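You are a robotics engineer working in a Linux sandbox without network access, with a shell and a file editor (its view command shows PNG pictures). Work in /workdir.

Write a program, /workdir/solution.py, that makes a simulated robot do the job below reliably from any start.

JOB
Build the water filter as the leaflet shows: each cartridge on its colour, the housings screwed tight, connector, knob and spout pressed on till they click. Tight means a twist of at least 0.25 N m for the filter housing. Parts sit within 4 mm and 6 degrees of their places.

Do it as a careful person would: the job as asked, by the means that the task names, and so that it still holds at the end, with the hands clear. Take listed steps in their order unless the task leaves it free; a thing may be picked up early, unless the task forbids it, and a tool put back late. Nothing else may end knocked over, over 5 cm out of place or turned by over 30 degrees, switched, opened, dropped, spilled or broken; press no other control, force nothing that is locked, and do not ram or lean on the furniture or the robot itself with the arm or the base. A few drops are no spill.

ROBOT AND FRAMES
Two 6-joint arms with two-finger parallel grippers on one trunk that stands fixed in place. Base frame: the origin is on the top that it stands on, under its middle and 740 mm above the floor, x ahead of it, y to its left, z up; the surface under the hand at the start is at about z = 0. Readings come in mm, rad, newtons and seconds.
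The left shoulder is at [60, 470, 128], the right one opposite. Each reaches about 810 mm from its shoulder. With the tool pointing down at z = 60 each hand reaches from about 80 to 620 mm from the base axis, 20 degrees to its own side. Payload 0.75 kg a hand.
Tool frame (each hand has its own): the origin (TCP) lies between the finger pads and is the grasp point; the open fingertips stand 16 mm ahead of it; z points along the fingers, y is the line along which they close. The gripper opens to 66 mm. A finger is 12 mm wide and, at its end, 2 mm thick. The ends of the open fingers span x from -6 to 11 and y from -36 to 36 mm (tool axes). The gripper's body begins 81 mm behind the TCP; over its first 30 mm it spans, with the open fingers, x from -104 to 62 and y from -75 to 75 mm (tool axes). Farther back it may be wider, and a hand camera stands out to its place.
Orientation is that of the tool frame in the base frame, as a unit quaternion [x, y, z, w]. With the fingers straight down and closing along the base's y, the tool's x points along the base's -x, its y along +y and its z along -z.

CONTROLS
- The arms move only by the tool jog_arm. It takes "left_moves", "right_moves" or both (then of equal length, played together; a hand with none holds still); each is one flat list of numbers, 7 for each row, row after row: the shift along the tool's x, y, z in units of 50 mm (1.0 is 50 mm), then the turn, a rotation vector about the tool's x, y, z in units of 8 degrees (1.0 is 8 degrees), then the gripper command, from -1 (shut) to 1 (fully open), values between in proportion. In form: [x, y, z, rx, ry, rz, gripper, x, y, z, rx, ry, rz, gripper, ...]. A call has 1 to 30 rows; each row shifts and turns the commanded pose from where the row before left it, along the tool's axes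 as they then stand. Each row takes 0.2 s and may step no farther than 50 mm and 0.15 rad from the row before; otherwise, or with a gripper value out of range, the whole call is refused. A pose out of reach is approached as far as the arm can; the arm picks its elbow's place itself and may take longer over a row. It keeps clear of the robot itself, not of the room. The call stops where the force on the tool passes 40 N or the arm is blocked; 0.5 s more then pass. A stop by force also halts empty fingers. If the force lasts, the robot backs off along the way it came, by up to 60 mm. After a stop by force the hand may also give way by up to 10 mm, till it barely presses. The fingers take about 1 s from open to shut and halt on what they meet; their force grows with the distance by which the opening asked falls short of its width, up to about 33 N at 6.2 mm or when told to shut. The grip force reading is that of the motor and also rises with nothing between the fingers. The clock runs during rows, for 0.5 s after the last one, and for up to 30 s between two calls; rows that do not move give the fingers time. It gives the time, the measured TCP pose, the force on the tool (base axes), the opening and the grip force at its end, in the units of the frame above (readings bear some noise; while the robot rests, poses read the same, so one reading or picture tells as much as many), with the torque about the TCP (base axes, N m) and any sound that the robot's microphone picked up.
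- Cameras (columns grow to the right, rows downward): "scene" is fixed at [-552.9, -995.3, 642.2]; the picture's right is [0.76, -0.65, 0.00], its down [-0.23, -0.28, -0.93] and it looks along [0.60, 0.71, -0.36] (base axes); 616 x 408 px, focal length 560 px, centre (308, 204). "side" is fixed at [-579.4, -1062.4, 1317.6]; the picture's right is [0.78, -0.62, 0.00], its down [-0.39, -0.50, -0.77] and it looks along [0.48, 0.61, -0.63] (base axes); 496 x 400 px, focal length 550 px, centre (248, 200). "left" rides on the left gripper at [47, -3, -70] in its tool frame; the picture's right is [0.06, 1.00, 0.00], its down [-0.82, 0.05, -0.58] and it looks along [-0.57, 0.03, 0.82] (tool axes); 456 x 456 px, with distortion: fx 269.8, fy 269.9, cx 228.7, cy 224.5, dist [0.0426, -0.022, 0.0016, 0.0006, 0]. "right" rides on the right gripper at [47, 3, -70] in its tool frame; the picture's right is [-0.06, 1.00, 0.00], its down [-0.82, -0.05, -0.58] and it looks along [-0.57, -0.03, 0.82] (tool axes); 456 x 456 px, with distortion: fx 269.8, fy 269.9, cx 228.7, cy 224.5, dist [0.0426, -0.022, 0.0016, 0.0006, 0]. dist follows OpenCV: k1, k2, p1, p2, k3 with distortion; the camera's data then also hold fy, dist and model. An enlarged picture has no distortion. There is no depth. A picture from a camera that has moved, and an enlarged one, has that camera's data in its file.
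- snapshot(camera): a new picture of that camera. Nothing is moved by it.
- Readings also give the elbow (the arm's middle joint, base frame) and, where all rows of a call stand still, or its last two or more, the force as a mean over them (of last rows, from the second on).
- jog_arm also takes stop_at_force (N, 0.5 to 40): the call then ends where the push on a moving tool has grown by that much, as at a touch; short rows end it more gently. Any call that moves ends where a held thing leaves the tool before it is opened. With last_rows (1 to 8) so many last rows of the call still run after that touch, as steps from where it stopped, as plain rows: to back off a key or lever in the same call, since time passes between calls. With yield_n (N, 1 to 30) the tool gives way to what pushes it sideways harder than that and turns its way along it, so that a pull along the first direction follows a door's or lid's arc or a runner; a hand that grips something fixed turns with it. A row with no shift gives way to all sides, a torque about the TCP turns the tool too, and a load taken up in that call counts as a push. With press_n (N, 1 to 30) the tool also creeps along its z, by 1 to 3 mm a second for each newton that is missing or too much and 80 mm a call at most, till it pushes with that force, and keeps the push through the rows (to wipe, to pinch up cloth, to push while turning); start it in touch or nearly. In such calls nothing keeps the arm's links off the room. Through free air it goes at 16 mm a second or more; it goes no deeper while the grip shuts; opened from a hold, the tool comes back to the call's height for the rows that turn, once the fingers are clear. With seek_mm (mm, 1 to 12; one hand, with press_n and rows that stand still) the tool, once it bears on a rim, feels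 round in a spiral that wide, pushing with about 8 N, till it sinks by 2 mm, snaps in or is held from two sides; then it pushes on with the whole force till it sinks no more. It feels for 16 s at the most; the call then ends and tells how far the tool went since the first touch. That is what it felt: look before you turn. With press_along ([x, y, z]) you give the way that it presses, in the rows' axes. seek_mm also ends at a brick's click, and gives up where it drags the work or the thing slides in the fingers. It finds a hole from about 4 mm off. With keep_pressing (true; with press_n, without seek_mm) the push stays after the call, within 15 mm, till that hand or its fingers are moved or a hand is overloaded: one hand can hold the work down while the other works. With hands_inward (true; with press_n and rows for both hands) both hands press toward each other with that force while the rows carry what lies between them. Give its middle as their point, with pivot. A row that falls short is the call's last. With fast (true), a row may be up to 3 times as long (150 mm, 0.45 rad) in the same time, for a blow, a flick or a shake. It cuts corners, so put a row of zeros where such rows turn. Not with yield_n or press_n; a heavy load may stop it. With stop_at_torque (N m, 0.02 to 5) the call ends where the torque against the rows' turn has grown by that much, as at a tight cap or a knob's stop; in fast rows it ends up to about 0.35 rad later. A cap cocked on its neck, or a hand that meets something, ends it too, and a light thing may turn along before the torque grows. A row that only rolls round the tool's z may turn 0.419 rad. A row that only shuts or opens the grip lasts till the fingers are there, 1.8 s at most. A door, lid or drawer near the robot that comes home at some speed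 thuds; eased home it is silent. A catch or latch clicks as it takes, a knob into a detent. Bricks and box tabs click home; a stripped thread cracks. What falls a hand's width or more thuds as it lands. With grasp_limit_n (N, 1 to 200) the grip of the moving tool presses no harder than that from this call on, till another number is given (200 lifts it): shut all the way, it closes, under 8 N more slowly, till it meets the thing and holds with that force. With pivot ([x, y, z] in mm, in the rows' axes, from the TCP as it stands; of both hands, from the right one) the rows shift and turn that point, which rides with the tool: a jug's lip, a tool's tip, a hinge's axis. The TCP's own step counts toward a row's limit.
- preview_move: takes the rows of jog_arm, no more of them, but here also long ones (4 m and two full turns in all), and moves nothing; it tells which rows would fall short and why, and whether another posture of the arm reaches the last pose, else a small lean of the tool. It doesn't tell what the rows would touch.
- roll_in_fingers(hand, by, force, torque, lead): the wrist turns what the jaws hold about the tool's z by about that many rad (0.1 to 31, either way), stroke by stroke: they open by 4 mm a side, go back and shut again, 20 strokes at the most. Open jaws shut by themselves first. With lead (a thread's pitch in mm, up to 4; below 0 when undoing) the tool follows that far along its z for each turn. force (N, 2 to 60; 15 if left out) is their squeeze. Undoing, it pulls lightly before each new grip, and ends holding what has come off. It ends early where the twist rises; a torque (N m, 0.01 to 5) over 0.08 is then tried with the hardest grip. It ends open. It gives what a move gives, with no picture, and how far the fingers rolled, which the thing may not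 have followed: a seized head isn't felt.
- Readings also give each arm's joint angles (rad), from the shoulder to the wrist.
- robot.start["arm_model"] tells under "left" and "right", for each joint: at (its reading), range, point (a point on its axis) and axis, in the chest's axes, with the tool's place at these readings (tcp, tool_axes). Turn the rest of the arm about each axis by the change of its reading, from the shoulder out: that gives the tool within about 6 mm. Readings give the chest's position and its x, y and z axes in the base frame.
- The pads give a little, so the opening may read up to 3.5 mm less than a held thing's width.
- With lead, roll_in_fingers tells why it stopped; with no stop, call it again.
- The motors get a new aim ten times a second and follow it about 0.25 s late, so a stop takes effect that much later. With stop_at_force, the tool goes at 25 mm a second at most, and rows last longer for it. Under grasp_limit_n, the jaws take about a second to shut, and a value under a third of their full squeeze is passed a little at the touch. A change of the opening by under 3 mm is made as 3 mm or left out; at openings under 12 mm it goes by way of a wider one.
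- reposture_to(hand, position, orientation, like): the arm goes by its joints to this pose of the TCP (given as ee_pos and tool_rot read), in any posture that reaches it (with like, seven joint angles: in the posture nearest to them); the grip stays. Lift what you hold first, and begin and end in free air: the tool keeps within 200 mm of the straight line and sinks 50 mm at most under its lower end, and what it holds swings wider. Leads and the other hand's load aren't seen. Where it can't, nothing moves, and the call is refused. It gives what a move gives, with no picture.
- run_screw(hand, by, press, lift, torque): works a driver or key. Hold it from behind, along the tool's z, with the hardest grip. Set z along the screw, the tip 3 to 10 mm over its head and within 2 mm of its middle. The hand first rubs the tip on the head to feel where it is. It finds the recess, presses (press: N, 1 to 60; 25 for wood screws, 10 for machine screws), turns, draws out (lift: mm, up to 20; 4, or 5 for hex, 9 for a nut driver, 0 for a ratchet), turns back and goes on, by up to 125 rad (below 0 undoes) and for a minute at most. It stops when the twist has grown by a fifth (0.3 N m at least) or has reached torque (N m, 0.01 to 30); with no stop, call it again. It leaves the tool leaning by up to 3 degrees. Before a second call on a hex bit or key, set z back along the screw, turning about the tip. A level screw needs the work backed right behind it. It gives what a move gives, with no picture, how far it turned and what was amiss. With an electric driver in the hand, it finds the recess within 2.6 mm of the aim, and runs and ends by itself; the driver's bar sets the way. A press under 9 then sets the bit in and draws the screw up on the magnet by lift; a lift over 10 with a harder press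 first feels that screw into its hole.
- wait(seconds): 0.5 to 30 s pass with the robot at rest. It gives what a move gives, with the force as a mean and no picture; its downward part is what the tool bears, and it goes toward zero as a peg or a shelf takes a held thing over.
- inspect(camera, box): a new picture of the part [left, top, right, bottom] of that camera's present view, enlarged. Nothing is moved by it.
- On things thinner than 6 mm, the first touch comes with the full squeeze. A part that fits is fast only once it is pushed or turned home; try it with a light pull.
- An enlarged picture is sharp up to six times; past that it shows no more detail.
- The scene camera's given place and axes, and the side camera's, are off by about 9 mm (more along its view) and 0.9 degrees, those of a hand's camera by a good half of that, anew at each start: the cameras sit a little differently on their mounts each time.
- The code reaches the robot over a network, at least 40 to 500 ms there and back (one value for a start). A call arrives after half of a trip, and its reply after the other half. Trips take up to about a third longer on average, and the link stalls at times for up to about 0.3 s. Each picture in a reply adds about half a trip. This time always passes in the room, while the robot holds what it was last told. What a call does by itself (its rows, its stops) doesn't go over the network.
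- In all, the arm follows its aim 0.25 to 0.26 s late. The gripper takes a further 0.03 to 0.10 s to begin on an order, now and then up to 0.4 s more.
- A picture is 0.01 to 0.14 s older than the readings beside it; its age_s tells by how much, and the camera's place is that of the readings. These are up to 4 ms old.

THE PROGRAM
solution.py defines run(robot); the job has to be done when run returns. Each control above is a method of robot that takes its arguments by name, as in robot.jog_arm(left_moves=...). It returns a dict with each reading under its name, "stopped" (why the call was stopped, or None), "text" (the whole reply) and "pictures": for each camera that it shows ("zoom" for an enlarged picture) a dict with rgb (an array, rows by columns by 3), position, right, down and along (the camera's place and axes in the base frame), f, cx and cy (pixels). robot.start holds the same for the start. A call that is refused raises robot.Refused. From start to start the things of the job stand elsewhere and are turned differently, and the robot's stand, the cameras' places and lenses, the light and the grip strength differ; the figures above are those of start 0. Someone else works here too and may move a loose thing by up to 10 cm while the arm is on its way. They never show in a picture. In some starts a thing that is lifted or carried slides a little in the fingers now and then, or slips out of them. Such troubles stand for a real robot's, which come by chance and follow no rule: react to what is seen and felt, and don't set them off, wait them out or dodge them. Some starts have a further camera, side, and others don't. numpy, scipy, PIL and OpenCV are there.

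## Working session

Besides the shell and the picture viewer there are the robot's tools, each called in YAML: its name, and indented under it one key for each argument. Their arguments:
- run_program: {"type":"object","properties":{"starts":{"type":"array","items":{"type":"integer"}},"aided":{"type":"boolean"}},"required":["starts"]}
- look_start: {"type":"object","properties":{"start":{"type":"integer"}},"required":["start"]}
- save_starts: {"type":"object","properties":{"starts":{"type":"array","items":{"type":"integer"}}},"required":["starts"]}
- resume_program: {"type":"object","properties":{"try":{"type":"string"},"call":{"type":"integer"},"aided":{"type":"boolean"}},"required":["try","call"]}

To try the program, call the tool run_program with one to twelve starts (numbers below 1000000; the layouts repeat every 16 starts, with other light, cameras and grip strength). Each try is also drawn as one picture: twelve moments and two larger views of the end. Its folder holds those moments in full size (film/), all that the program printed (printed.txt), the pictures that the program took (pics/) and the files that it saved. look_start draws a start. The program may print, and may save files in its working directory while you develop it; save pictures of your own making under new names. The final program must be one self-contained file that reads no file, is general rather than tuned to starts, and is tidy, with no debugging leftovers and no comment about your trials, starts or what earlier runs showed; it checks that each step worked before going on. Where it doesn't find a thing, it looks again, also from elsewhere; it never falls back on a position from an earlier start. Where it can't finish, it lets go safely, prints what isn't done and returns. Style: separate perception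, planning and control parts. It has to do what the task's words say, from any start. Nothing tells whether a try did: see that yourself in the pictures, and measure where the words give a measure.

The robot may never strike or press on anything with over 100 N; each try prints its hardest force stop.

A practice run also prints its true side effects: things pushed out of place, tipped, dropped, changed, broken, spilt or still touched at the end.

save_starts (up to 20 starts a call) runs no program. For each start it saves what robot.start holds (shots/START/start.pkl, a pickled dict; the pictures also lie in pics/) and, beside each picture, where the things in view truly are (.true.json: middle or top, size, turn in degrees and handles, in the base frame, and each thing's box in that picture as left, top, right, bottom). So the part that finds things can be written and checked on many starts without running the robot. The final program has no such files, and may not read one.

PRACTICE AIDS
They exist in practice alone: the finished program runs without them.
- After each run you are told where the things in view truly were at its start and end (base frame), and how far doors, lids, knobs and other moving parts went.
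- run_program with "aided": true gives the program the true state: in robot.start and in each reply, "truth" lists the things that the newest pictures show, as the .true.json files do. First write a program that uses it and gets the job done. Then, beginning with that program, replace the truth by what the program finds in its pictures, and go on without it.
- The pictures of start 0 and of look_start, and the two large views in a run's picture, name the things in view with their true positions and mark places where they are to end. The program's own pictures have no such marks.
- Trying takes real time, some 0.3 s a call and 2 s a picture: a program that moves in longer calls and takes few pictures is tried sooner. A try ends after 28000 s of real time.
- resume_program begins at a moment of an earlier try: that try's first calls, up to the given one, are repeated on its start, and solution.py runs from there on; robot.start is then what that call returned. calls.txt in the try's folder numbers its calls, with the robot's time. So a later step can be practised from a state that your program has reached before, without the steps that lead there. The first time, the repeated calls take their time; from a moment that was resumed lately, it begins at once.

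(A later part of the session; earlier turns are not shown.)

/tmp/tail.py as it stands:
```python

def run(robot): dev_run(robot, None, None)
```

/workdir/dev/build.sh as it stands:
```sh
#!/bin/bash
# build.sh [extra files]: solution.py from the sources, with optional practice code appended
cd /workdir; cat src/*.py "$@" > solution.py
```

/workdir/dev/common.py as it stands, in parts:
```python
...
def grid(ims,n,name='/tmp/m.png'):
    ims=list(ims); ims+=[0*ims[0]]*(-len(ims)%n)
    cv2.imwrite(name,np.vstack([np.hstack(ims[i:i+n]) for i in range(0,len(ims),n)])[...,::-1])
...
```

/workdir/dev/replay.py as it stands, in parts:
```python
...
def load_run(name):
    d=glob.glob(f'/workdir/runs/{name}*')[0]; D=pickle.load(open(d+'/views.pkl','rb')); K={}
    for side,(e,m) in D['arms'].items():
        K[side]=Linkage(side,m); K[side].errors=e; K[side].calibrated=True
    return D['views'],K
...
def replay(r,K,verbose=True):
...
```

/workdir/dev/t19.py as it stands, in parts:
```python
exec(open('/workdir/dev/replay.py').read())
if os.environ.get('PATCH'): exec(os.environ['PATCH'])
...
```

```bash
cd /workdir; cat src/h_arm_control.py; sed -n 1,231p src/c_part_models.py
```

```text
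# ======================================================================
# Control: one arm
# ======================================================================

# The soft joints turn a push into a side force, which jams a part. So far (mm/N) the aim gives way to it.
GIVE = 0.25


class Arm:
    """Moves one arm, and keeps its latest readings and the posture that it was last told to take."""

    def __init__(self, robot, side):
        self.robot, self.side = robot, side
        self.mounts = [inverse(self.read_pose(robot.start)) @ picture_pose(self.fresh_picture())]
        self.linkage = Linkage(side, self.mounts[0])
        self.has_clicked = False
        self.take(robot.start)
        self.aim, self.aim_is_known = self.joints, False
        self.jaws = self.opening
        self.load = None

    def read_pose(self, reply):
        return pose(Rotation.from_quat(reply[f"{self.side}_tool_rot"]).as_matrix(), reply[f"{self.side}_ee_pos"])

    def take(self, reply):
        self.joints = self.linkage.solve(self.read_pose(reply))
        self.force = np.array(reply[f"{self.side}_wrist_force"])
        self.opening = reply[f"{self.side}_gripper_width"]
        for sound in re.findall("snap|click|pop", str(reply.get("heard"))):
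            self.has_clicked = sound != "pop"

    @property
    def tool(self):
        return self.linkage.true_tool(self.joints)

    @property
    def is_holding(self):
        return self.load is not None and self.opening > min(0.5 * self.load.grip.width, 5.0)

    def balls(self):
        """Balls around the hand and what it holds."""
        held = [surface_balls(placed(self.load.kind.hull, self.load.pose))] if self.load else []
        return np.vstack([hand_balls(self.opening), *held])

    def fresh_picture(self):
        return self.robot.snapshot(camera=self.side)["pictures"][self.side]

    def view(self, target=None, size=None):
        """A new picture; with a target, one that is enlarged to about that size (mm) around it."""
        return self.as_view(self.fresh_picture() if target is None else self.enlarged(target, size))

    def enlarged(self, target, size):
        x, y, depth = carry(inverse(self.tool @ self.linkage.camera_mount()), target)
        depth = max(depth, 30.0)
        half = np.clip(135 * size / depth, 45, 228)
        centre = np.clip(228 + 270 * np.array([x, y]) / depth, half, 456 - half)
        box = [int(v) for v in (*(centre - half), *(centre + half))]
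        return self.robot.inspect(camera=self.side, box=box)["pictures"]["zoom"]

    def as_view(self, picture):
        """The camera's place tells the posture. Each picture also helps to even out the noise in its mount."""
        camera, linkage = picture_pose(picture), self.linkage
        self.mounts.append(inverse(linkage.forward(self.joints)) @ camera)
        linkage.mount = median_pose(self.mounts)
        return View(picture, linkage, linkage.solve(camera @ inverse(linkage.mount)), self.opening)

    def play(self, postures, **options):
        """Run through the postures, a row each."""
        poses = self.linkage.forward(np.vstack([self.aim, postures]))
        steps = inverse(poses[:-1]) @ poses[1:]
        rows = np.c_[steps[:, :3, 3] / 50, turn_vector(steps[:, :3, :3]) / (8 * DEG),
                     np.full(len(steps), min(2 * self.jaws / FULL_OPENING - 1, 1.0))].round(7)
        for first in range(0, len(rows), 30):
            try:
                reply = self.robot.jog_arm(**{f"{self.side}_moves": rows[first:first + 30].ravel().tolist()}, **options)
            except self.robot.Refused as refusal:
                raise Trouble(f"the {self.side} arm refused a move: {refusal}")
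            self.take(reply)
            self.aim = postures[first:first + 30][-1]
            hindrance = reply["stopped"] or next((key for key in reply if "out of reach" in key), None)
            if hindrance:
                self.aim, self.aim_is_known = self.joints, False
                raise Trouble(f"the {self.side} arm stopped: {hindrance}")
            if self.load and not self.is_holding:
                raise Trouble(f"the {self.load.kind.name} slipped out of the fingers")

    def renew_aim(self, joints):
        """Go to a posture by an absolute command, after which the aim is known again."""
        tool = self.linkage.forward(joints)
        like = np.insert(joints * JOINT_SIGNS[self.side], 2, 0.0)
        try:
            self.take(self.robot.reposture_to(hand=self.side, position=tool[:3, 3].tolist(), like=like.tolist(),
                                              orientation=Rotation.from_matrix(tool[:3, :3]).as_quat().tolist()))
            self.aim, self.aim_is_known = joints, True
        except self.robot.Refused:
            self.aim = self.joints

    def follow(self, waypoints):
        """Travel through free air and come to rest."""
        postures = between(self.linkage, [self.aim, *waypoints], 42, 0.135)
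        self.play(np.vstack([postures, postures[-1]]))
        strayed = difference(self.linkage.forward(self.joints), self.linkage.forward(self.aim))
        if not self.aim_is_known or np.linalg.norm(strayed[:3]) > 22 or np.abs(self.joints - self.aim).max() > 0.3:
            self.renew_aim(self.aim)

    def roll(self, to, pace, **options):
        """Turn the last joint alone, to that angle."""
        postures = np.tile(self.aim, (int(abs(to - self.aim[5]) / pace) + 1, 1))
        postures[:, 5] = np.linspace(self.aim[5], to, len(postures) + 1)[1:]
        self.play(postures, **options)

    def twist(self, to, pace, torque):
        """Roll to that angle; True if the torque against it ends the roll first."""
        try:
            self.roll(to, pace, stop_at_torque=torque)
        except Trouble as trouble:
            if "torque grew" not in str(trouble):
                raise
            return True
        return False

    def set_jaws(self, opening):
        self.jaws = opening
        self.play(self.aim[None])

    def nudge(self, point, way, rotation=(0, 0, 0)):
        """Shift the aim, and turn it about the point (tool frame)."""
        aimed = self.linkage.true_tool(self.aim)
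        axes = turn(rotation) @ aimed[:3, :3]
        target = pose(axes, carry(aimed, point) + way - axes @ point)
        change = self.linkage.readings_for(target) - self.linkage.readings_for(aimed)
        if not np.abs(change).max() < 0.7:
            raise OutOfReach("the arm is at the end of its reach")
        self.play(between(self.linkage, [self.aim, self.aim + change], 42, 0.135))


class Stroke:
    """Leads a point of the tool along a straight line to its goal, step by step, and feels what it meets.

    Friction in the joints reads as force and makes the tool trail its aim, so each step corrects the
    last, and the force counts from what it was in free motion.
    """

    def __init__(self, arm, along, goal, point):
        self.arm, self.along, self.goal, self.point = arm, along, goal, np.asarray(point, float)
        self.free_forces, self.free_lag = [], np.zeros(6)

    @property
    def error(self):
        return carry(self.goal, self.point) - carry(self.arm.tool, self.point)

    @property
    def left(self):
        return self.error @ self.along

    @property
    def aside(self):
        return self.error - self.left * self.along

    @property
    def force(self):
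        return self.arm.force - (np.median(self.free_forces[-5:], 0) if len(self.free_forces) > 1 else -14 * self.along)

    @property
    def push(self):
        return -self.force @ self.along

    def step(self, advance, is_guided=False):
        """Go on and correct the course. A part that is guided by its seat gives way to that instead."""
        aside, twist = self.aside, difference(self.goal, self.arm.tool)[3:]
        off, angle, left = np.linalg.norm(aside), np.linalg.norm(twist), self.left
        sideways = unit(aside) * (0.4 * max(off - 1.2, 0) if is_guided else 0.8 * off)
        turning = unit(twist) * min(0.7 * angle, 0.1) * (angle > (1.5 if is_guided else 0.5) * DEG)
        if is_guided and self.push > 3:
            side_force = self.force + self.push * self.along
            sideways = sideways + GIVE * side_force
            advance *= np.interp(np.linalg.norm(side_force), (2, 4), (0.7, 0.15))
        self.arm.nudge(self.point, sideways + advance * self.along, turning)
        if left - self.left > max(0.65 * advance, 0.8) and self.push < 4:
            self.free_forces.append(self.arm.force)
            self.free_lag = self.arm.aim - self.arm.joints

    def run_to(self, end, pace, limit=12.0, within=np.inf, is_guided=False):
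        """Go on till `end` mm are left and the point is so near its line. False if the push passes the limit first."""
        patience = 6
        for _ in range(70):
            remaining = self.left - end
            if self.push > limit:
                return False
            if remaining < 0.7 and (np.linalg.norm(self.aside) < within or not patience):
                return True
            patience -= remaining < 0.7
            self.step(np.clip(0.55 * remaining, 1.5, pace) * (remaining >= 0.7), is_guided)
        raise Trouble("the arm doesn't follow its aim")

    def press(self, limit):
        """Push on until there is a click that holds without the push, or the push passes the limit."""
        for _ in range(70):
            if self.arm.has_clicked:
                self.relax(1)
            if self.arm.has_clicked or self.push > limit or self.left < -8:
                return
            self.step(2.0, is_guided=True)

    def relax(self, back=0.0):
        """Take the push off, and draw the aim back by so much more."""
        eased = self.arm.linkage.true_tool(self.arm.joints + self.free_lag)
        self.arm.play(between(self.arm.linkage, [self.arm.aim, self.arm.linkage.readings_for(
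            shift(*-back * self.along) @ eased)], 42, 0.135))

    def leave(self, pace):
        """Go to a goal in free air, gently at first. False if something holds the tool back."""
        whole = self.left
        for _ in range(20):
            if self.left < 4 or self.push > 18:
                break
            try:
                self.step(min(self.left, pace + 0.8 * max(whole - self.left, 0)))
            except OutOfReach:
                return self.left < whole / 2
        return self.left < 4

    def back_out(self, distance):
        """Return along the line till so much is left."""
        return Stroke(self.arm, -self.along, shift(*-distance * self.along) @ self.goal, self.point).leave(7)


def withdraw(arm, distance):
    """Draw the open hand back along its fingers."""
    Stroke(arm, -arm.tool[:3, 2], arm.tool @ shift(z=-distance), PADS).leave(8)

# ======================================================================
# Models: the things on the table
# ======================================================================

WHITE, TABLE, BLACK, GLASS = (190, 190, 190), (105, 105, 105), (28, 28, 28), (112, 122, 132)
GREEN, YELLOW, BLUE = (45, 125, 55), (175, 130, 15), (25, 65, 150)
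RED, WOOD, PAPER = (165, 55, 35), (145, 108, 60), (165, 160, 140)
# These look lighter or darker than what is behind them, as the light falls.
CHROME, IVORY = CHANGEFUL = (150, 150, 150), (190, 190, 188)
ANY_COLOUR = (np.nan,) * 3


@dataclass(frozen=True, eq=False)
class Rest:
    """A way to lie on the table, and the height at which the thing then is widest."""
    pose: np.ndarray
    level: float
    has_heading: bool = True
    is_on_table: bool = True


@dataclass(frozen=True, eq=False)
class Grip:
    """A pose of the tool in a part's frame, and how much it is to be avoided."""
    tool: np.ndarray
    width: float
    cost: float


@dataclass(frozen=True, eq=False)
class Kind:
    """A kind of thing. Parts have their axis along z, and the end that goes in first at the origin."""
    name: str
    shape: list
    hull: list
    rests: list
    grips: list = ()
    is_round: bool = True

    @property
    def middle(self):
        return np.mean([s.frame[:3, 3] for s in self.hull], 0)

    @property
    def size(self):
        return 2 * max(np.linalg.norm(s.frame[:3, 3] - self.middle) + np.hypot(s.half[:2].max(), s.half[2])
                       for s in self.hull)


def standing(level, z=0.0, has_heading=False):
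    return Rest(shift(z=z), level, has_heading, z == 0)


def lying(radius, length):
    return Rest(shift(z=radius) @ about(1, np.pi / 2) @ shift(z=-length / 2), radius)


def upside_down(length, level):
    return Rest(shift(z=length) @ about(1, np.pi), level, False)


def grips(point, pad, width, costs, flip_cost=0.0, azimuth=0.0):
    """Grips that put the point between the pads, `pad` mm ahead of the TCP.

    `costs` lists the slopes (deg) at which the fingers point down the part's axis. The camera is
    on the lower side of the hand, or on the upper side in the flipped grips.
    """
    return [Grip(about(2, azimuth * DEG) @ shift(*point) @ about(1, (90 + slope) * DEG) @ about(2, flip)
                 @ shift(-3, 0, -pad), width, cost + extra)
            for slope, cost in costs.items() for flip, extra in ((0, 0), (np.pi, flip_cost))
            if extra is not None and not (flip and slope == 90)]


SLAB_TOP, COLLAR_TOP = 34.1, 50.1
COLLARS = {YELLOW: (-105, 0), BLACK: (-20, 0), BLUE: (65, 0)}
INLET, OUTLET, VALVE = (-167, 0), (162, 22), (135, -24)


def base_shape():
    solids = [block([-188.5, -48.5, 2], [188.5, 48.5, 32.2], WHITE), block([-186, -46, 2], [186, 46, SLAB_TOP], WHITE)]
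    for z in (7.2, SLAB_TOP - 5.7):
        corners = lattice([-184.3, 184.3], [-44.3, 44.3], z)[[0, 1, 3, 2]]
        solids += [rod(5.7, corners[k], corners[k - 1], WHITE) for k in range(4)]
    for colour, at in COLLARS.items():
        shaded = tuple(np.array(colour) * 0.3 + 40)
        solids += [tube(23, SLAB_TOP, COLLAR_TOP, WHITE, 19.6, at), tube(6, SLAB_TOP, 55.7, colour, 0, at),
                   tube(19.7, SLAB_TOP, COLLAR_TOP - 0.02, shaded, 19.59, at, rims=False),
                   tube(19.6, SLAB_TOP, SLAB_TOP + 0.5, shaded, 0, at, rims=False),
                   block([at[0] - 33, -50.3, 8], [at[0] + 33, -48, 26.5], colour)]
    return solids + [tube(10.9, SLAB_TOP, 49.8, GREEN, 6.2, INLET),
                     tube(6.2, SLAB_TOP, 49, GREEN, 0, INLET, rims=False), tube(5.3, SLAB_TOP, 49.01, BLACK, 0, INLET),
                     tube(10.8, SLAB_TOP, 53, CHROME, 0, OUTLET), tube(5.4, SLAB_TOP, 53.01, CHROME, 0, OUTLET),
                     tube(9.8, SLAB_TOP, 39.8, BLACK, 0, VALVE), tube(4.1, 39.8, 52.3, CHROME, 0, VALVE)]


def spout_shape():
    bend = [(34 * (1 - np.cos(a)), 0, 120 + 34 * np.sin(a)) for a in np.linspace(0, 163 * DEG, 9)]
    line = [(0, 0, 43)] + bend
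    return [tube(5, 0, 17, CHROME), tube(9, 17, 43, CHROME)] + [rod(5, a, b, CHROME) for a, b in zip(line, line[1:])]


def cartridge(name, colour):
    shape = [tube(18, 0, 6.5, WHITE), tube(17.8, 6.5, 89.8, colour), tube(18, 89.8, 95.3, WHITE, 6.9),
             tube(6.9, 89.8, 90.3, BLACK, rims=False)]
    costs = {90: 0, 75: 0.2, 60: 0.5, 45: 0.9, 30: 1.5}
    return Kind(name, shape, [tube(18, 0, 95.3, colour)], [standing(94), lying(18, 95.3)],
                grips((0, 0, 76), 8, 36, costs, 1.5))


BASE = Kind("filter base", base_shape(),
            [block([-190, -50, 0], [190, 50, SLAB_TOP], WHITE)]
            + [tube(r, SLAB_TOP, z, WHITE, 0, at) for r, z, at in [(11, 50, INLET), (11, 53, OUTLET), (10, 52, VALVE)]
               + [(23, COLLAR_TOP, at) for at in COLLARS.values()] + [(6, 56, at) for at in COLLARS.values()]],
            [standing(40, has_heading=True)], is_round=False)

RING_SHAPE, RING_WALL = [tube(29.6, 0.05, 4.8, RED, 24.2)], 26.85
RING = Kind("sealing ring", RING_SHAPE, RING_SHAPE, [standing(4), standing(18, z=14)],
            [grip for wall in (RING_WALL, -RING_WALL) for pad, extra in ((12, 0), (15.6, 2)) for grip in
             grips((0, wall, 2.5), pad, 5.3, {90: extra, 75: extra + 0.5, 60: extra + 1.2, 45: extra + 2.5}, 1.5)])

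# The fingertips on a ring that lies round its collar.
PRESSING_GRIP = Grip(shift(z=4.8 + FINGERTIP) @ about(1, np.pi) @ shift(x=-4), 52, 0)

CARTRIDGES = {YELLOW: cartridge("sediment cartridge", YELLOW), BLACK: cartridge("carbon cartridge", BLACK),
              BLUE: cartridge("mineral cartridge", BLUE)}

HOUSING_SHAPE = [tube(28.7, 0, 12.2, WHITE, 27), tube(27, 12.2, 82.2, GLASS, rims=False), tube(28.1, 82.2, 100, WHITE),
                 tube(26.2, 100, 102, WHITE)]
HOUSING = Kind("filter housing", HOUSING_SHAPE, [tube(28.5, 0, 102, WHITE)],
               [lying(28.3, 102), standing(100), upside_down(102, 100)],
               grips((0, 0, 66), 3, 54, {60: 0.8, 50: 0.3, 40: 0}, 1.2)
               + grips((0, 0, 66), 3, 54, {30: 0, 20: 0.2, 10: 0.5, 0: 0.8, -45: 1})
               + grips((0, 0, 56), 11, 54, {20: 2.5, 0: 2.5, -20: 2.5})
               + grips((0, 0, 90), 3, 56, {90: 0, 75: 0.3}))
SCREWING_GRIP = Grip(shift(z=91) @ about(1, np.pi), 56, 0)
THREAD_PITCH, THREAD_LENGTH = 3.0, 6 * np.pi

KNOB = Kind("flow knob", [tube(14.3, 0, 18.7, BLACK)], [tube(14.3, 0, 21, BLACK)], [standing(12), lying(14.3, 21)],
            grips((0, 0, 12), 8, 28, {90: 0, 75: 0.4, 60: 1, 45: 2}, 1.0))

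CONNECTOR_SHAPE = [tube(4.1, 0, 0.8, IVORY), tube(5, 0.8, 14, IVORY), tube(9.4, 14, 30, GREEN),
                   tube(7.5, 30, 32, GREEN), tube(4.6, 32, 37, IVORY), *cone((5.8, 4.6), 37, 43, IVORY),
                   *cone((5.8, 4.1), 43, 49.5, IVORY), tube(4.0, 49.5, 50, IVORY)]
CONNECTOR_HULL = [tube(5, 0, 14, WHITE), tube(9.4, 14, 32, GREEN), tube(5, 32, 50, WHITE)]
CONNECTOR = Kind("hose connector", CONNECTOR_SHAPE, CONNECTOR_HULL, [lying(9.4, 50), standing(30)],
                 grips((0, 0, 26.5), 11, 19, {90: 0, 75: 0.1, 60: 0.6, 50: 0.2, 40: 0, 30: 0.2, 20: 0.8, 0: 0})
                 + [Grip(shift(z=25) @ about(1, np.pi / 2) @ about(2, side * np.pi / 2) @ shift(-4, 0, -11), 50, 1.5)
                    for side in (1, -1)])

SPOUT = Kind("filter spout", spout_shape(), spout_shape(),
             [Rest(shift(-20, side * -80, 10.5) @ about(0, side * -92 * DEG), 7) for side in (1, -1)],
             grips((0, 0, 126), 3, 10, {90: 0, 75: 0.3, 105: 0.4, 60: 0.8}, None)
             + grips((-34, 0, 154), 9, 10, {90: 0.5, 75: 0.5, 60: 0.6}, 0.0, 180)
             + grips((-58, 0, 144), 9, 10, {45: 1, 30: 1, 15: 1}, 0.0, 180)
             + [grip for azimuth in range(-120, 121, 30) for grip in
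                grips((0, 0, 64), 9, 10, {45: 1.8, 30: 1.5}, 0.5, azimuth)]
             + [grip for azimuth in (90, -90) for grip in
                grips((0, 0, 32), 11, 18, {40: 1.5, 30: 1.5, 15: 1.5, 0: 1.5}, 0.5, azimuth)], is_round=False)
# The fingers on both sides of the spout's nozzle.
NOZZLE_GRIPS = [grip for x, azimuth in ((63, 0), (-63, 180))
                for grip in grips((x, 0, 138), 9, 10, {90: 0, 65: 0, 40: 0}, None, azimuth)]
SPOUT_LANDMARKS = np.array([[0, 0, 0], [0, 0, 30], [0, 0, 80], [34, 0, 154], [66, 0, 130]], float)

BOARD_SHAPE = [block([-35, -125, 0], [35, 125, 5], WOOD)] + [block([x - 2, -125, 5], [x + 2, 125, 14], WOOD)
                                                             for x in (-12, 12)]
BOARD = Kind("ribbed board", BOARD_SHAPE, BOARD_SHAPE, [standing(8, has_heading=True)], is_round=False)

HOLDER_HULL = [block([-35, -75, 0], [35, 75, 25], WOOD)]
HOLDER = Kind("spout holder", HOLDER_HULL + [tube(5.5, 24, 25.01, BLACK, at=(0, -40))], HOLDER_HULL,
              [standing(24, has_heading=True)], is_round=False)
SPOUT_IN_HOLDER = shift(0, 45, 4)

LEAFLET_SHAPE = placed([block([-210, 0, 0], [210, 2, 297], PAPER)], about(0, -28 * DEG))
LEAFLET = Kind("leaflet", LEAFLET_SHAPE, LEAFLET_SHAPE + [block([-210, 0.54 * z, 0], [210, 192, z], PAPER)
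                                                          for z in (65, 130, 195, 262)], [], is_round=False)
# What a leaning leaflet covers of the table, as seen from the front.
LEAFLET_FOOT = Kind("foot of a leaflet", [block([-210, 0, 0], [210, 90, 1], PAPER)],
                    [block([-210, 0, 0], [210, 25, 1], PAPER)], [standing(0, has_heading=True)], is_round=False)


@dataclass(frozen=True, eq=False)
class Step:
    """Where a part goes on the base, and how hard it is pushed there (N).

    The heights are the part's when it is home, when it is let go, when it meets the mouth of its
    seat and when it is clear of all that stands there.
    """
    kind: Kind
    at: tuple
    home: float
    let_go: float
    mouth: float
    clear: float
    push: float = 7.0
    clicks: bool = False
    yaw: float = 0.0

    @property
    def rest(self):
        """The height at which the part comes to rest when it is let go."""
        return self.let_go if self.kind is HOUSING else self.home

    def pose(self, height):
        return flat(*self.at, self.yaw, height)


# The leaflet's order. The middle collar comes first, while there is most room beside it.
COLOURS = (BLACK, YELLOW, BLUE)
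STEPS = ([Step(RING, COLLARS[colour], SLAB_TOP, 54.2, 56.0, 56.0) for colour in COLOURS]
         + [Step(CARTRIDGES[colour], COLLARS[colour], SLAB_TOP, SLAB_TOP, 55.7, 55.7, 9) for colour in COLOURS]
         + [Step(HOUSING, COLLARS[colour], 39.0, 48.0, COLLAR_TOP, 129.5) for colour in COLOURS]
         + [Step(CONNECTOR, INLET, 36.0, 36.0, 50.0, 50.0, 32, True),
            Step(KNOB, VALVE, 40.0, 40.0, 52.3, 52.3, 32, True),
            Step(SPOUT, OUTLET, 36.0, 36.0, 53.0, 53.0, 24, True, -90 * DEG)])


def hand_hull(opening=40.0):
    """Solids around a hand, for the other one to keep off."""
    tips, roots = opening / 2 + 15, opening / 2 + 26
    return [block([-14, -tips, -20], [19, tips, FINGERTIP], BLACK), block([-24, -roots, -67], [28, roots, -20], BLACK),
            block([-24, -79, -95], [28, 79, -67], BLACK), block([28, -16, -95], [66, 16, -63], BLACK),
            block([-117, -28, -140], [-24, 28, -88], BLACK), tube(48, -235, -85, BLACK)]


# The pole between the arms, and what the arms stand on.
FURNITURE = [tube(48, 0, 60, BLACK), tube(40, 60, 135, BLACK), rod(24, (0, 0, 100), (-160, 0, 570), BLACK)] + [
    tube(radius, low, high, BLACK, at=shoulder[:2])
    for shoulder in SHOULDERS.values() for radius, low, high in ((110, 0, 25), (80, 25, 90), (55, 90, 170))]
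# The robot keeps its hands out of these, going by its readings.
GUARDED = [tube(120, 0, 89, BLACK, at=shoulder[:2]) for shoulder in SHOULDERS.values()]
```

```bash
cd /workdir; sed -n 1196,1240p runs/064_start117/trace.txt | cut -c1-260; cat dev/mk.sh; ls dev; ls runs/064_start117 | head -30
```

```text
      1134 adv8.0 left77.4 off0.4 tw0.5 push-10(4) lag3.6 lat6 w35.5
      1135 adv14.1 left64.0 off0.2 tw0.5 push0(4) lag4.2 lat0 w35.5
      1136 adv24.8 left39.1 off0.5 tw0.5 push-0(4) lag4.2 lat0 w35.5
      1137 adv39.1 left-1.3 off0.9 tw0.6 push1(5) lag2.8 lat1 w35.5
  > straighten 1137
   view #113 vs reading [0.18, 0.02, 0.04]
   track_base #113 True 0.72/0.78/81 0.70/0.78/83 d[-0.  -0.6 -1.8] r[-0.2 -0.8 -0.6] at [238.3  84.8  26.7] TRUE [238.  85.  29.] y48 t0 z[0.0, 58.0]
      1140 adv12.0 left46.5 off1.2 tw0.9 push-10(4) lag-11.7 lat11 w55.4
      1141 adv7.4 left39.0 off1.0 tw0.2 push0(4) lag-11.7 lat1 w55.4
      1142 adv3.3 left36.5 off0.7 tw0.2 push-0(3) lag-11.0 lat1 w55.4
      1143 adv1.9 left34.6 off0.9 tw0.2 push-0(3) lag-10.9 lat0 w55.4
      1144 adv1.5 left33.5 off0.4 tw0.2 push0(4) lag-10.5 lat2 w55.4
      1145 adv6.0 left27.1 off0.4 tw0.0 push0(3) lag-10.9 lat0 w55.4
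      1146 adv6.0 left21.9 off0.6 tw0.1 push-1(2) lag-10.2 lat0 w55.4
      1147 adv6.0 left16.0 off0.4 tw0.2 push-0(3) lag-10.1 lat2 w55.4
      1148 adv6.0 left9.5 off1.2 tw0.1 push-1(2) lag-10.5 lat0 w55.4
      1149 adv5.2 left7.4 off0.6 tw0.5 push-0(3) lag-7.5 lat2 w55.4
      1150 adv4.0 left2.2 off0.6 tw0.4 push0(3) lag-8.6 lat2 w55.4
      1151 adv1.5 left1.7 off0.3 tw0.5 push-1(2) lag-7.6 lat3 w55.4
      1152 adv1.5 left0.5 off0.5 tw0.5 push-1(1) lag-7.3 lat3 w55.4
      1153 adv0.0 left0.4 off0.5 tw0.5 push-1(1) lag-7.4 lat5 w55.4
      1154 adv0.0 left0.4 off0.6 tw0.5 push-4(-2) lag-7.4 lat10 w55.4
      1155 adv0.0 left0.5 off0.5 tw0.5 push-3(-1) lag-7.3 lat9 w55.4
      1156 adv0.0 left0.5 off0.5 tw0.5 push-2(-0) lag-7.3 lat9 w55.4
      1157 adv0.0 left0.5 off0.5 tw0.5 push-3(-1) lag-7.3 lat12 w55.4
      1158 adv0.0 left0.6 off0.4 tw0.5 push-4(-2) lag-7.2 lat11 w55.4
!   HEARD pop call 1159
!   HEARD snap call 1160
      1161 adv8.0 left54.4 off0.4 tw0.1 push-12(2) lag9.2 lat2 w39.6
      1162 adv12.5 left43.5 off0.3 tw0.2 push0(3) lag10.8 lat1 w39.6
      1163 adv21.2 left20.2 off0.8 tw0.0 push1(4) lag8.7 lat2 w39.6
      1164 adv20.2 left-2.6 off0.5 tw0.5 push1(5) lag6.1 lat4 w39.6
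! END call 1164 t 1733 real 3149
! FINAL base [238.0, 85.0, 29.0] 48.0 housing [-105.   -0.   90.] y-78 t0; housing [65. -1. 90.] y-126 t0; housing [-20.  -0.  90.] y-95 t0; connector [-167.    0.   61.] y-101 t0; knob [135. -25.  51.] y-116 t0; spout [160. -12. 116.] y-3 t0
#!/bin/bash
# mk.sh STEPS [RUNDIR CKINDEX]: practice build; STEPS is a python expression or None
cd /workdir
if [ -n "$2" ]; then CK="'$(base64 -w0 runs/$2/ck$(printf %02d $3).pkl)'"; python3 -c "import pickle;print('resume at call',pickle.load(open('runs/$2/ck%02d.pkl'%$3,'rb'))['calls'])"; else CK=None; fi
printf "\ndef run(robot): dev_run(robot, $CK, $1)\n" > /tmp/tail.py
dev/build.sh dev/log.py $EXTRA /tmp/tail.py; python3 -m py_compile solution.py && rm -rf __pycache__
a_tmp.py
build.sh
c1.py
cal.pkl
cal3.pkl
common.py
e1.py
e10.py
e11.py
e12.py
e13.py
e13b.py
e14.py
e15.py
e16.py
e17.py
e2.py
e3.py
e4.py
e5.py
e6.py
e7.py
e8.py
e9.py
log.py
mk.sh
multi.py
p_servo.py
replay.py
t1.py
t10.py
t11.py
t12.py
t13.py
t14.py
t15.py
t16.py
t17.py
t18.py
t19.py
t2.py
t20.py
t21.py
t22.py
t23.py
t24.py
t25.py
t26.py
t3.py
t4.py
t5.py
t6.py
t7.py
t8.py
t9.py
t_base0.py
t_cal3.py
t_cal4.py
t_cover.py
t_err.py
t_err2.py
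t_geo0.py
t_geo1.py
t_geo2.py
t_geo3.py
t_geo4.py
t_geo5.py
t_hand.py
t_kin.py
t_kin2.py
t_lay.py
t_parts.py
t_stiff.py
undef.py
x_cal.py
x_fit.py
x_lib.py
x_ring.py
calls.txt
ck00.pkl
ck01.pkl
ck02.pkl
ck03.pkl
ck04.pkl
ck05.pkl
ck06.pkl
ck07.pkl
ck08.pkl
ck09.pkl
ck10.pkl
ck11.pkl
ck12.pkl
film
film.png
pics
printed.txt
solution.py
trace.txt
views.pkl
```

```bash
cd /workdir; cat src/f_tracking.py; cat src/i_workcell.py
```

```text
# ======================================================================
# Perception: following things from close by
# ======================================================================

FAR_OFF, NEARBY, CLOSE = (20, 14, 10, 7, 4, 2, 1.5), (10, 7, 4, 2, 1.5), (5, 3, 2, 1.5, 1)


@dataclass(eq=False)
class Load:
    """A part in the fingers, with its pose in the tool's frame."""
    kind: Kind
    grip: Grip
    pose: np.ndarray
    was_pushed: bool = False


def aligned(kind, frame, like):
    """The pose of a round thing, turned about its own axis to be most like the other."""
    if not kind.is_round:
        return frame
    r = frame[:3, :3].T @ like[:3, :3]
    return frame @ about(2, np.arctan2(r[1, 0] - r[0, 1], r[0, 0] + r[1, 1]))


def local_slack(kind, frame, shift_mm):
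    """How far a resting thing may seem from the pose to an arm that sees it from a new posture."""
    upright_and_round = kind.is_round and abs(frame[2, 2]) > 0.9
    tilt = 2.0 if kind is SPOUT else 0.6
    return slack((shift_mm, shift_mm, min(shift_mm, 2.5)), (tilt, tilt, 0.01 if upright_and_round else shift_mm),
                 pivot=frame[:3, :3] @ kind.middle)


def end_for_end(kind, frame):
    return frame @ shift(*kind.middle) @ about(0, np.pi) @ shift(*-kind.middle)


def against_the_light(kind):
    """The kind with white parts that may be darker than the table."""
    return replace(kind, shape=[replace(s, colour=IVORY) if s.colour == WHITE else s for s in kind.shape])


def track(scene, thing, view, is_close):
    """Update the thing's pose from a view of it; False if it isn't about where it was."""
    kind, others = thing.kind, scene.shapes(thing)

    def fit_from(start, shift_mm, reaches, look=kind):
        return judge(look, [view], start, local_slack(kind, start, shift_mm), others, reaches)

    search = (2, CLOSE) if is_close else (7, FAR_OFF)
    near = fit_from(thing.pose, *search)
    if near.score < 0.4:
        near = max(near, fit_from(thing.pose, *search, against_the_light(kind)), key=lambda fit: fit.score)
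    if kind in (HOUSING, CONNECTOR):
        turned = fit_from(end_for_end(kind, near.pose), 4, NEARBY)
        near = turned if turned.merit > near.merit + 0.03 and turned.score > near.score else near
    # Edges that are found where they were expected tell enough, even where shadows spoil the colours.
    fits = [replace(near, likeness=max(near.likeness, 0.4))]
    if not is_close and kind is not SPOUT:
        fits += [fit_from(guess, 7, NEARBY) for rest in kind.rests for guess in guesses(
            kind, rest, [view], thing.middle[:2] + [[-35], [35]], scene.hulls(thing, *scene.of_kind(BOARD)), 1)]
    best = max(fits, key=lambda fit: fit.merit + 0.03 * (fit is fits[0]))
    if best.merit < 0.8 * LEAST_MERIT[kind] or best.score < 0.3:
        return False
    thing.pose = aligned(kind, best.pose, thing.pose)
    return True


def fit_seat(scene, view, seat, others, reaches):
    """Fit the base to a view of one of its seats."""
    base = scene.base
    prior = slack(2, 0.4, pivot=seat - base.pose[:3, 3]) + keep_depth(view, seat, base.pose, 0.2)
    return judge(base.kind, [view], base.pose, prior, others, reaches)


def fit_slid_base(scene, view, seat, others):
    """Fit the base to a view of one of its seats, after it has been pushed a little way over the table."""
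    base = scene.base
    prior = slack((8, 8, 0.3), (0.2, 0.2, 2), pivot=seat - base.pose[:3, 3])
    starts = [base.pose] + [shift(*way) @ base.pose for way in circle(7, 0, 6)]
    return max((judge(base.kind, [view], start, prior, others, NEARBY) for start in starts), key=lambda fit: fit.merit)


def around_base(scene, tool, load):
    """All that may hide the base or lie behind it."""
    return scene.shapes(scene.base) + (placed(load.kind.shape, tool @ load.pose) if load else [])


def track_base(scene, view, load, seat=None):
    """Update the base's pose from a view past the load, or a close one of a seat; False if it isn't about there."""
    base, others = scene.base, around_base(scene, view.tool, load)
    if seat is not None:
        fit = fit_seat(scene, view, seat, others, CLOSE)
        if fit.score < 0.4:
            fit = fit_slid_base(scene, view, seat, others)
    else:
        level = flat(*base.pose[:2, 3], heading(base.pose))
        fit = max((judge(base.kind, [view], level, slack((8, 8, 3), (0.7, 0.7, 2)), others, reaches)
                   for reaches in (FAR_OFF, NEARBY)), key=lambda fit: fit.score)
    if fit.score < (0.5 if seat is None else 0.4) or fit.score < 0.65 and fit.likeness < 0.3:
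        return False
    base.pose = fit.pose
    return True


def refind_base(scene, view, load):
    """Update the pose of a base that may have been moved; False if the view doesn't show it."""
    base, others = scene.base, around_base(scene, view.tool, load)
    starts = [flat(*base.pose[:2, 3], heading(base.pose))] + guesses(
        BASE, BASE.rests[0], [view], base.pose[:2, 3] + [[-130], [130]], FURNITURE, 3)
    prior = slack((15, 15, 3), (0.7, 0.7, 6))
    best = max((judge(base.kind, [view], start, prior, others, FAR_OFF) for start in starts), key=lambda fit: fit.merit)
    if best.score < 0.55 or best.likeness < 0.35:
        return False
    base.pose = best.pose
    return True


def fit_load(scene, views, tool, load, scale, reaches, angle=0, slide=0, twist=0, more=0):
    """Fit a held part, starting from where it is if it has swung about the fingers' closing line, slid and twisted."""
    pads = carry(load.grip.tool, PADS)
    middle = carry(load.pose, pads)
    guess = tool @ shift(*middle) @ about(1, angle * DEG) @ shift(*-middle) @ load.pose @ flat(0, 0, twist * DEG, slide)
    turns = np.array([4, 5, 3] if load.kind is RING else [1.5, 5, 1.5 if load.kind.is_round else 4])
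    prior = slack(scale * np.array([3, 1.5, 3]), scale * turns, tool[:3, :3], guess[:3, :3] @ (pads - slide * UP))
    return fit_shape(views, load.kind.shape, guess, prior + more, scene.shapes(), reaches)


def track_load(scene, view, load):
    """Update how the part sits in the fingers from a view of the hand that holds it.

    Its distance from the camera is hard to see, and is kept unless the part is seen to have moved.
    """
    fit_from = functools.partial(fit_load, scene, [view], view.tool, load)
    pads, held = carry(load.grip.tool, PADS), view.tool @ load.pose
    best = kept = fit_from(0.3, CLOSE, more=keep_depth(view, held[:3, 3], held, 0.08))

    def rating(fit):
        return fit.score * min(fit.count / max(kept.count, 1), 1)

    moved = np.linalg.norm(carry(kept.pose, pads) - carry(held, pads))
    tilted = angle_between(kept.pose[:3, 2], held[:3, 2])
    # The fluted outline of the knob fits many a wrong tilt better than the right one.
    if load.kind is KNOB:
        best = kept if kept.score > 0.3 else fit_from(1.5, NEARBY, more=slack(50, 0.5))
    elif load.was_pushed or kept.score < 0.5 or moved > 1.5 or tilted > 3 * DEG:
        fits = [fit_from(1, NEARBY, slide=slide) for slide in np.arange(0, 0.18 * load.kind.size, 5.0)]
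        free = max(fits + [fit_from(1.5, FAR_OFF, angle) for angle in (0, -12, 12, -25, 25)], key=rating)
        best = free if rating(free) > rating(kept) + 0.08 else kept
    if best.score < 0.38:
        return False
    load.pose = inverse(view.tool) @ best.pose
    return True


def witness_load(scene, views, tool, load, seat):
    """Update how the part sits in the fingers from views of the other hand, which are lined up on the seat."""
    for view in views:
        view.clear &= covered(view, placed(hand_hull(load.grip.width), tool)) == 0
        fit = fit_seat(scene, view, seat, around_base(scene, tool, load), NEARBY)
        if fit.score > 0.45:
            view.move(scene.base.pose @ inverse(fit.pose))
    trial = replace(load)
    for change, amounts in (("angle", (0, -3, 3, -6, 6, -10, 10, -15, 15, -21, 21)),
                            ("twist", (0, -5, 5, -11, 11, -18, 18)), ("slide", (0, -5, 5, 10, 15))):
        fits = [fit_load(scene, views, tool, trial, 1, NEARBY, **{change: amount}) for amount in amounts]
        best = max(fits, key=lambda fit: fit.score + 0.02 * (fit is fits[0]))
        trial.pose = inverse(tool) @ best.pose
    if best.score < 0.45 or best.count < 50:
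        return False
    load.pose = trial.pose
    return True


def seated_pose(scene, step, views, height):
    """Where the step's part is, in the frame of its seat at that height; None if it isn't about there."""
    seat, kind = scene.base.pose @ step.pose(height), step.kind
    starts = [np.eye(4), shift(z=step.mouth - height)]
    if kind is RING:
        askew = [shift(z=8) @ about(1, -16 * DEG), shift(-7, 0, 12) @ about(1, -25 * DEG)]
        starts += [about(2, angle) @ frame @ about(2, -angle) for frame in askew for angle in np.arange(6) * 60 * DEG]
    fits = [judge(kind, views, seat @ start, slack((2, 2, 4), (4, 4, 0.01 if kind.is_round else 6), seat[:3, :3]),
                  scene.shapes(), NEARBY) for start in starts]
    best = max(fits, key=lambda fit: fit.merit + 0.03 * (fit is fits[0]))
    return inverse(seat) @ best.pose if best.score > 0.47 and best.likeness > 0.25 else None


def is_seated(offset):
    if offset is None:
        return False
    return np.hypot(*offset[:2, 3]) < 3.5 and -6 < offset[2, 3] < 3.2 and angle_between(offset[:3, 2], UP) < 5 * DEG


def hangs_on_collar(offset):
    return offset is not None and np.hypot(*offset[:2, 3]) < 8


# ======================================================================
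# Control: both arms, and looking about
# ======================================================================


class Workcell:
    """Moves one arm at a time clear of everything, and keeps the scene up to date."""

    def __init__(self, robot):
        self.arms = [Arm(robot, side) for side in SHOULDERS]
        self.linkages = [arm.linkage for arm in self.arms]
        self.scene = Scene()
        self.parked = set()

    def arm_of(self, linkage):
        return self.arms[self.linkages.index(linkage)]

    def other(self, arm):
        return self.arms[1 - self.arms.index(arm)]

    def nearest_arms(self, place):
        return sorted(self.arms, key=lambda arm: np.linalg.norm(place - arm.linkage.shoulder))

    def travel(self, arm, joints):
        if np.isnan(joints).any():
            raise OutOfReach("the place is out of reach")
        other = self.other(arm)
        obstacles = self.scene.obstacles() + arm_hull(other.linkage, other.joints)
        arm.follow(plan_route(arm.linkage, arm.joints, joints, arm.balls(), obstacles)[1:])

    def park(self, arm):
        if arm not in self.parked:
            self.travel(arm, parking_posture(arm.linkage))
            self.parked.add(arm)

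    def go(self, arm, joints):
        if not self.other(arm).load:
            self.park(self.other(arm))
        self.parked.discard(arm)
        self.travel(arm, joints)

    def views_from(self, arm, postures, target=None, size=None):
        """Views from those of the postures that the arm can get to."""
        for posture in postures:
            try:
                self.go(arm, posture)
            except Trouble:
                if arm.load and not arm.is_holding:
                    raise
            else:
                yield arm.view(target, size)

    def views_around(self, target, count, size=None, distances=(280, 350), elevations=(50, 65, 80)):
        """Views of a place from several sides, by the arm that holds a part or else the nearest that can."""
        for arm in [arm for arm in self.arms if arm.load] or self.nearest_arms(target):
            postures = looking_postures(arm.linkage, target[None], distances, elevations, count, arm.balls(),
                                        self.scene.obstacles(), self.scene.hulls())
            if len(postures):
                return list(self.views_from(arm, postures, target if size else None, size))
        return []

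    def witness_views(self, holder, points):
        """Views of points near a hand that holds a part, by the other hand, which then gets out of the way again."""
        arm, scene = self.other(holder), self.scene
        hull = arm_hull(holder.linkage, holder.joints)
        hiding, held = scene.hulls() + hull, Thing(holder.load.kind, holder.tool @ holder.load.pose)
        scene.things.append(held)
        try:
            postures = looking_postures(arm.linkage, points, (340, 420, 500), (20, 35, 50), 2, arm.balls(),
                                        scene.obstacles() + hull, hiding)
            views = list(self.views_from(arm, postures, points.mean(0), 1.3 * np.ptp(points[:, 2]) + 40))
            self.park(arm)
        finally:
            scene.things.remove(held)
        return views

    def survey(self):
        """Look over the table, calibrate the arms, and find the job's things."""
        scene = self.scene
        views = [arm.view() for arm in self.arms]
        for arm in self.arms:
            self.park(arm)
        for arm in self.arms:
            views += self.views_from(arm, survey_postures(arm.linkage))
        views += self.calibrate(views)
        for view in views:
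            view.locate()
        scene.explore(views)
        if any(scene.missing(kind) > 0 for kinds in SEARCH_ORDER for kind in kinds):
            views = list(self.sweep())
            scene.explore(views)
        for holder in scene.of_kind(HOLDER):
            scene.seek([SPOUT], self.views_around(holder.middle + 70 * UP, 3, 260, (300, 350), (45, 55, 70)))
        scene.fence_off()

    def calibrate(self, views):
        """Find the base, and calibrate both arms on it. Gives the views that this took."""
        calibration, more = Calibration(self.linkages), []
        calibration.begin(views[::-1])
        for arm in self.arms[::-1]:
            for distances in ((290, 360, 450), (320, 400)):
                target = carry(calibration.base, SLAB_TOP * UP)
                postures = calibration_postures(arm.linkage, target, distances, self.scene.obstacles())
                for view in self.views_from(arm, postures):
                    calibration.use(view)
                    more.append(view)
                if len(calibration.sightings[arm.linkage]) >= 7:
                    break
            if len(calibration.sightings[arm.linkage]) < 4:
                raise Trouble(f"the {arm.side} hand doesn't see the base well enough")
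            arm.linkage.calibrated = True
        self.scene.base.pose = calibration.base
        self.scene.things.append(self.scene.base)
        return more

    def sweep(self):
        """Views of the whole table, piece by piece."""
        for row, y in enumerate(np.linspace(-420, 560, 6)):
            for x in (170, 430)[::1 - 2 * (row % 2)]:
                yield from self.views_around(np.array([x, y, 20.0]), 1, distances=(330, 400), elevations=(65, 80))

    def search(self, kind, near):
        """Look for a missing part around the place, if any, and then all over the table. Gives it, if found."""
        scene, known = self.scene, list(self.scene.things)
        if near is not None:
            scene.seek([kind], self.views_around(np.r_[near[:2], 20.0], 3), near[:2] + [[-190], [190]])
        if scene.things == known:
            scene.seek([kind], list(self.sweep()))
        return next((thing for thing in scene.things if thing not in known), None)

    def find_base(self):
        """Look for the base from farther off."""
        base = self.scene.base
        for view in self.views_around(carry(base.pose, SLAB_TOP * UP), 3, distances=(360, 430)):
            load = next((arm.load for arm in self.arms if arm.load), None)
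            if refind_base(self.scene, view, load):
                return
        raise Trouble("the base isn't to be seen")
```

```bash
cd /workdir; cat dev/replay.py; grep -a -n "mineral\|view #8[0-9]\|view #6[3-9]\|view #7" runs/064_start115/trace.txt | cut -c1-220 | head -90
```

```text
exec(open('/workdir/dev/common.py').read())
def load_run(name):
    d=glob.glob(f'/workdir/runs/{name}*')[0]; D=pickle.load(open(d+'/views.pkl','rb')); K={}
    for side,(e,m) in D['arms'].items():
        K[side]=Linkage(side,m); K[side].errors=e; K[side].calibrated=True
    return D['views'],K
def mkview(r,K):
    p=dict(r['pic']); p['rgb']=cv2.imdecode(p['rgb'],1); return View(p,K[r['side']],r['joints'],r['opening'])
def mkscene(st):
    S=Scene()
    for n,p in st['things']:
        if n==BASE.name: S.base.pose=p.copy(); S.things.append(S.base)
        else: S.things.append(Thing(KINDS[n],p.copy()))
    for k,(n,p) in enumerate(st['mounted']): S.mount(STEPS[k],p[2,3]) if isinstance(n,str) else S.mount(STEPS[n],p)
    S.fences=[Solid(f,h,BLACK) for f,h in st['fences']]
    return S
def mkload(l): return l and Load(KINDS[l[0]],Grip(l[1],l[2],0),l[3].copy())
def replay(r,K,verbose=True):
    v=mkview(r,K); im=v.rgb.copy(); im[~v.clear]=im[~v.clear]//2+np.uint8([0,0,50]); out=[]
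    for name,st,a,b in r.get('uses',[]):
        S=mkscene(st)
        if name=='track': t=S.things[a]; ok=track(S,t,v,b); draw(v,t.kind.shape,t.pose,S.shapes(t),im=im)
        elif name=='seated':
            step=STEPS[a]; o=seated_pose(S,step,[v],b); ok=is_seated(o); draw(v,step.kind.shape,S.base.pose@step.pose(b)@(np.eye(4) if o is None else o),S.shapes(),im=im)
        else:
            l=mkload(a); held=placed(l.kind.shape,v.tool@l.pose) if l else []
            if name=='track_load': ok=track_load(S,v,l); draw(v,l.kind.shape,v.tool@l.pose,S.shapes(),im=im)
            else:
                ok=track_base(S,v,l,(carry(S.base.pose,(*OUTLET,60)) if b is True else None) if isinstance(b,bool) else b) if name=='track_base' else refind_base(S,v,l); draw(v,S.base.kind.shape,S.base.pose,S.shapes(S.base)+held,im=im)
        out.append((name,ok))
    if verbose: print(out)
    return im
if __name__=='__main__' and sys.argv[0].endswith('replay.py'):
    R,K=load_run(sys.argv[1]); ims=[]
    for n in map(int,sys.argv[2:]):
        im=cv2.resize(replay(R[n],K),(456,456)); cv2.putText(im,'#%d'%n,(4,18),0,.6,(255,255,0),2); ims.append(im)
    grid(ims,min(3,len(ims)) if len(ims)!=4 else 2)
8:   view #7 vs reading [-0.23, 0.04, -0.05]
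440:   view #63 vs reading [-0.48, -0.18, 0.31]
470:   view #64 vs reading [-0.49, 0.33, -0.73]
474:!  plan mineral cartridge at [445. 275.] L slope 75 cost 0.4   
477:   view #65 vs reading [0.01, 0.21, 0.11]
484:   view #66 vs reading [-0.2, 0.38, 0.28]
507:! TROUBLE mineral cartridge: the left arm stopped: stopped in row 6 (left hand): the held thing left the tool; the commanded pose is now the measured one call 460
509:   view #67 vs reading [0.2, 0.19, 0.0]
510:   view #68 vs reading [0.07, -0.61, 0.09]
511:   view #69 vs reading [-0.63, -0.14, 0.15]
512:!  plan mineral cartridge at [436. 215.] L slope 75 cost 0.4   
515:   view #70 vs reading [-0.1, -0.48, 0.13]
526:   view #71 vs reading [0.01, -0.73, 0.09]
545:! TROUBLE mineral cartridge: the left arm stopped: stopped in row 5 (left hand): the held thing left the tool; the commanded pose is now the measured one call 495
547:   view #72 vs reading [-0.2, -0.1, 0.21]
548:   view #73 vs reading [-0.31, -0.09, -0.01]
549:   view #74 vs reading [-0.02, -0.0, -0.17]
550:   view #75 vs reading [0.09, -0.0, 0.08]
551:   view #76 vs reading [-0.04, -0.05, -0.4]
552:   view #77 vs reading [0.14, -0.14, 0.01]
553:   view #78 vs reading [0.12, 0.25, -0.06]
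554:   view #79 vs reading [0.31, -0.02, -0.18]
555:   view #80 vs reading [0.42, -0.03, -0.08]
556:   view #81 vs reading [0.08, 0.41, 0.02]
557:   view #82 vs reading [-0.16, 0.32, 0.18]
558:   view #83 vs reading [-0.78, -0.65, -0.27]
559:!  plan mineral cartridge at [498. 294.] L slope 30 cost 18.3   STAGE [ 110. -125.    0.] up 1
562:   view #84 vs reading [0.35, -0.49, 0.52]
570:   view #85 vs reading [0.35, -0.48, 0.57]
593:   view #86 vs reading [0.37, -0.53, 0.6]
615:!  plan mineral cartridge at [ 110. -125.] R slope 90 cost 0.3   
618:   view #87 vs reading [-0.15, 0.02, 0.18]
626:   view #88 vs reading [0.13, 0.02, -0.31]
644:   view #89 vs reading [-0.21, -0.11, 0.17]
```

```bash
cd /workdir/dev; cat > a_tmp.py <<'E'
exec(open('/workdir/dev/replay.py').read().split("if __name__")[0])
R,K=load_run('064_start115')
ims=[]
for n in (65,66,84,85,87,88):
    im=cv2.resize(cv2.imdecode(R[n]['pic']['rgb'],1),(456,456)); cv2.putText(im,'#%d'%n,(4,18),0,.6,(255,255,0),2); ims.append(im)
grid(ims,3)
E
python3 a_tmp.py
```

```text
(no output)
```

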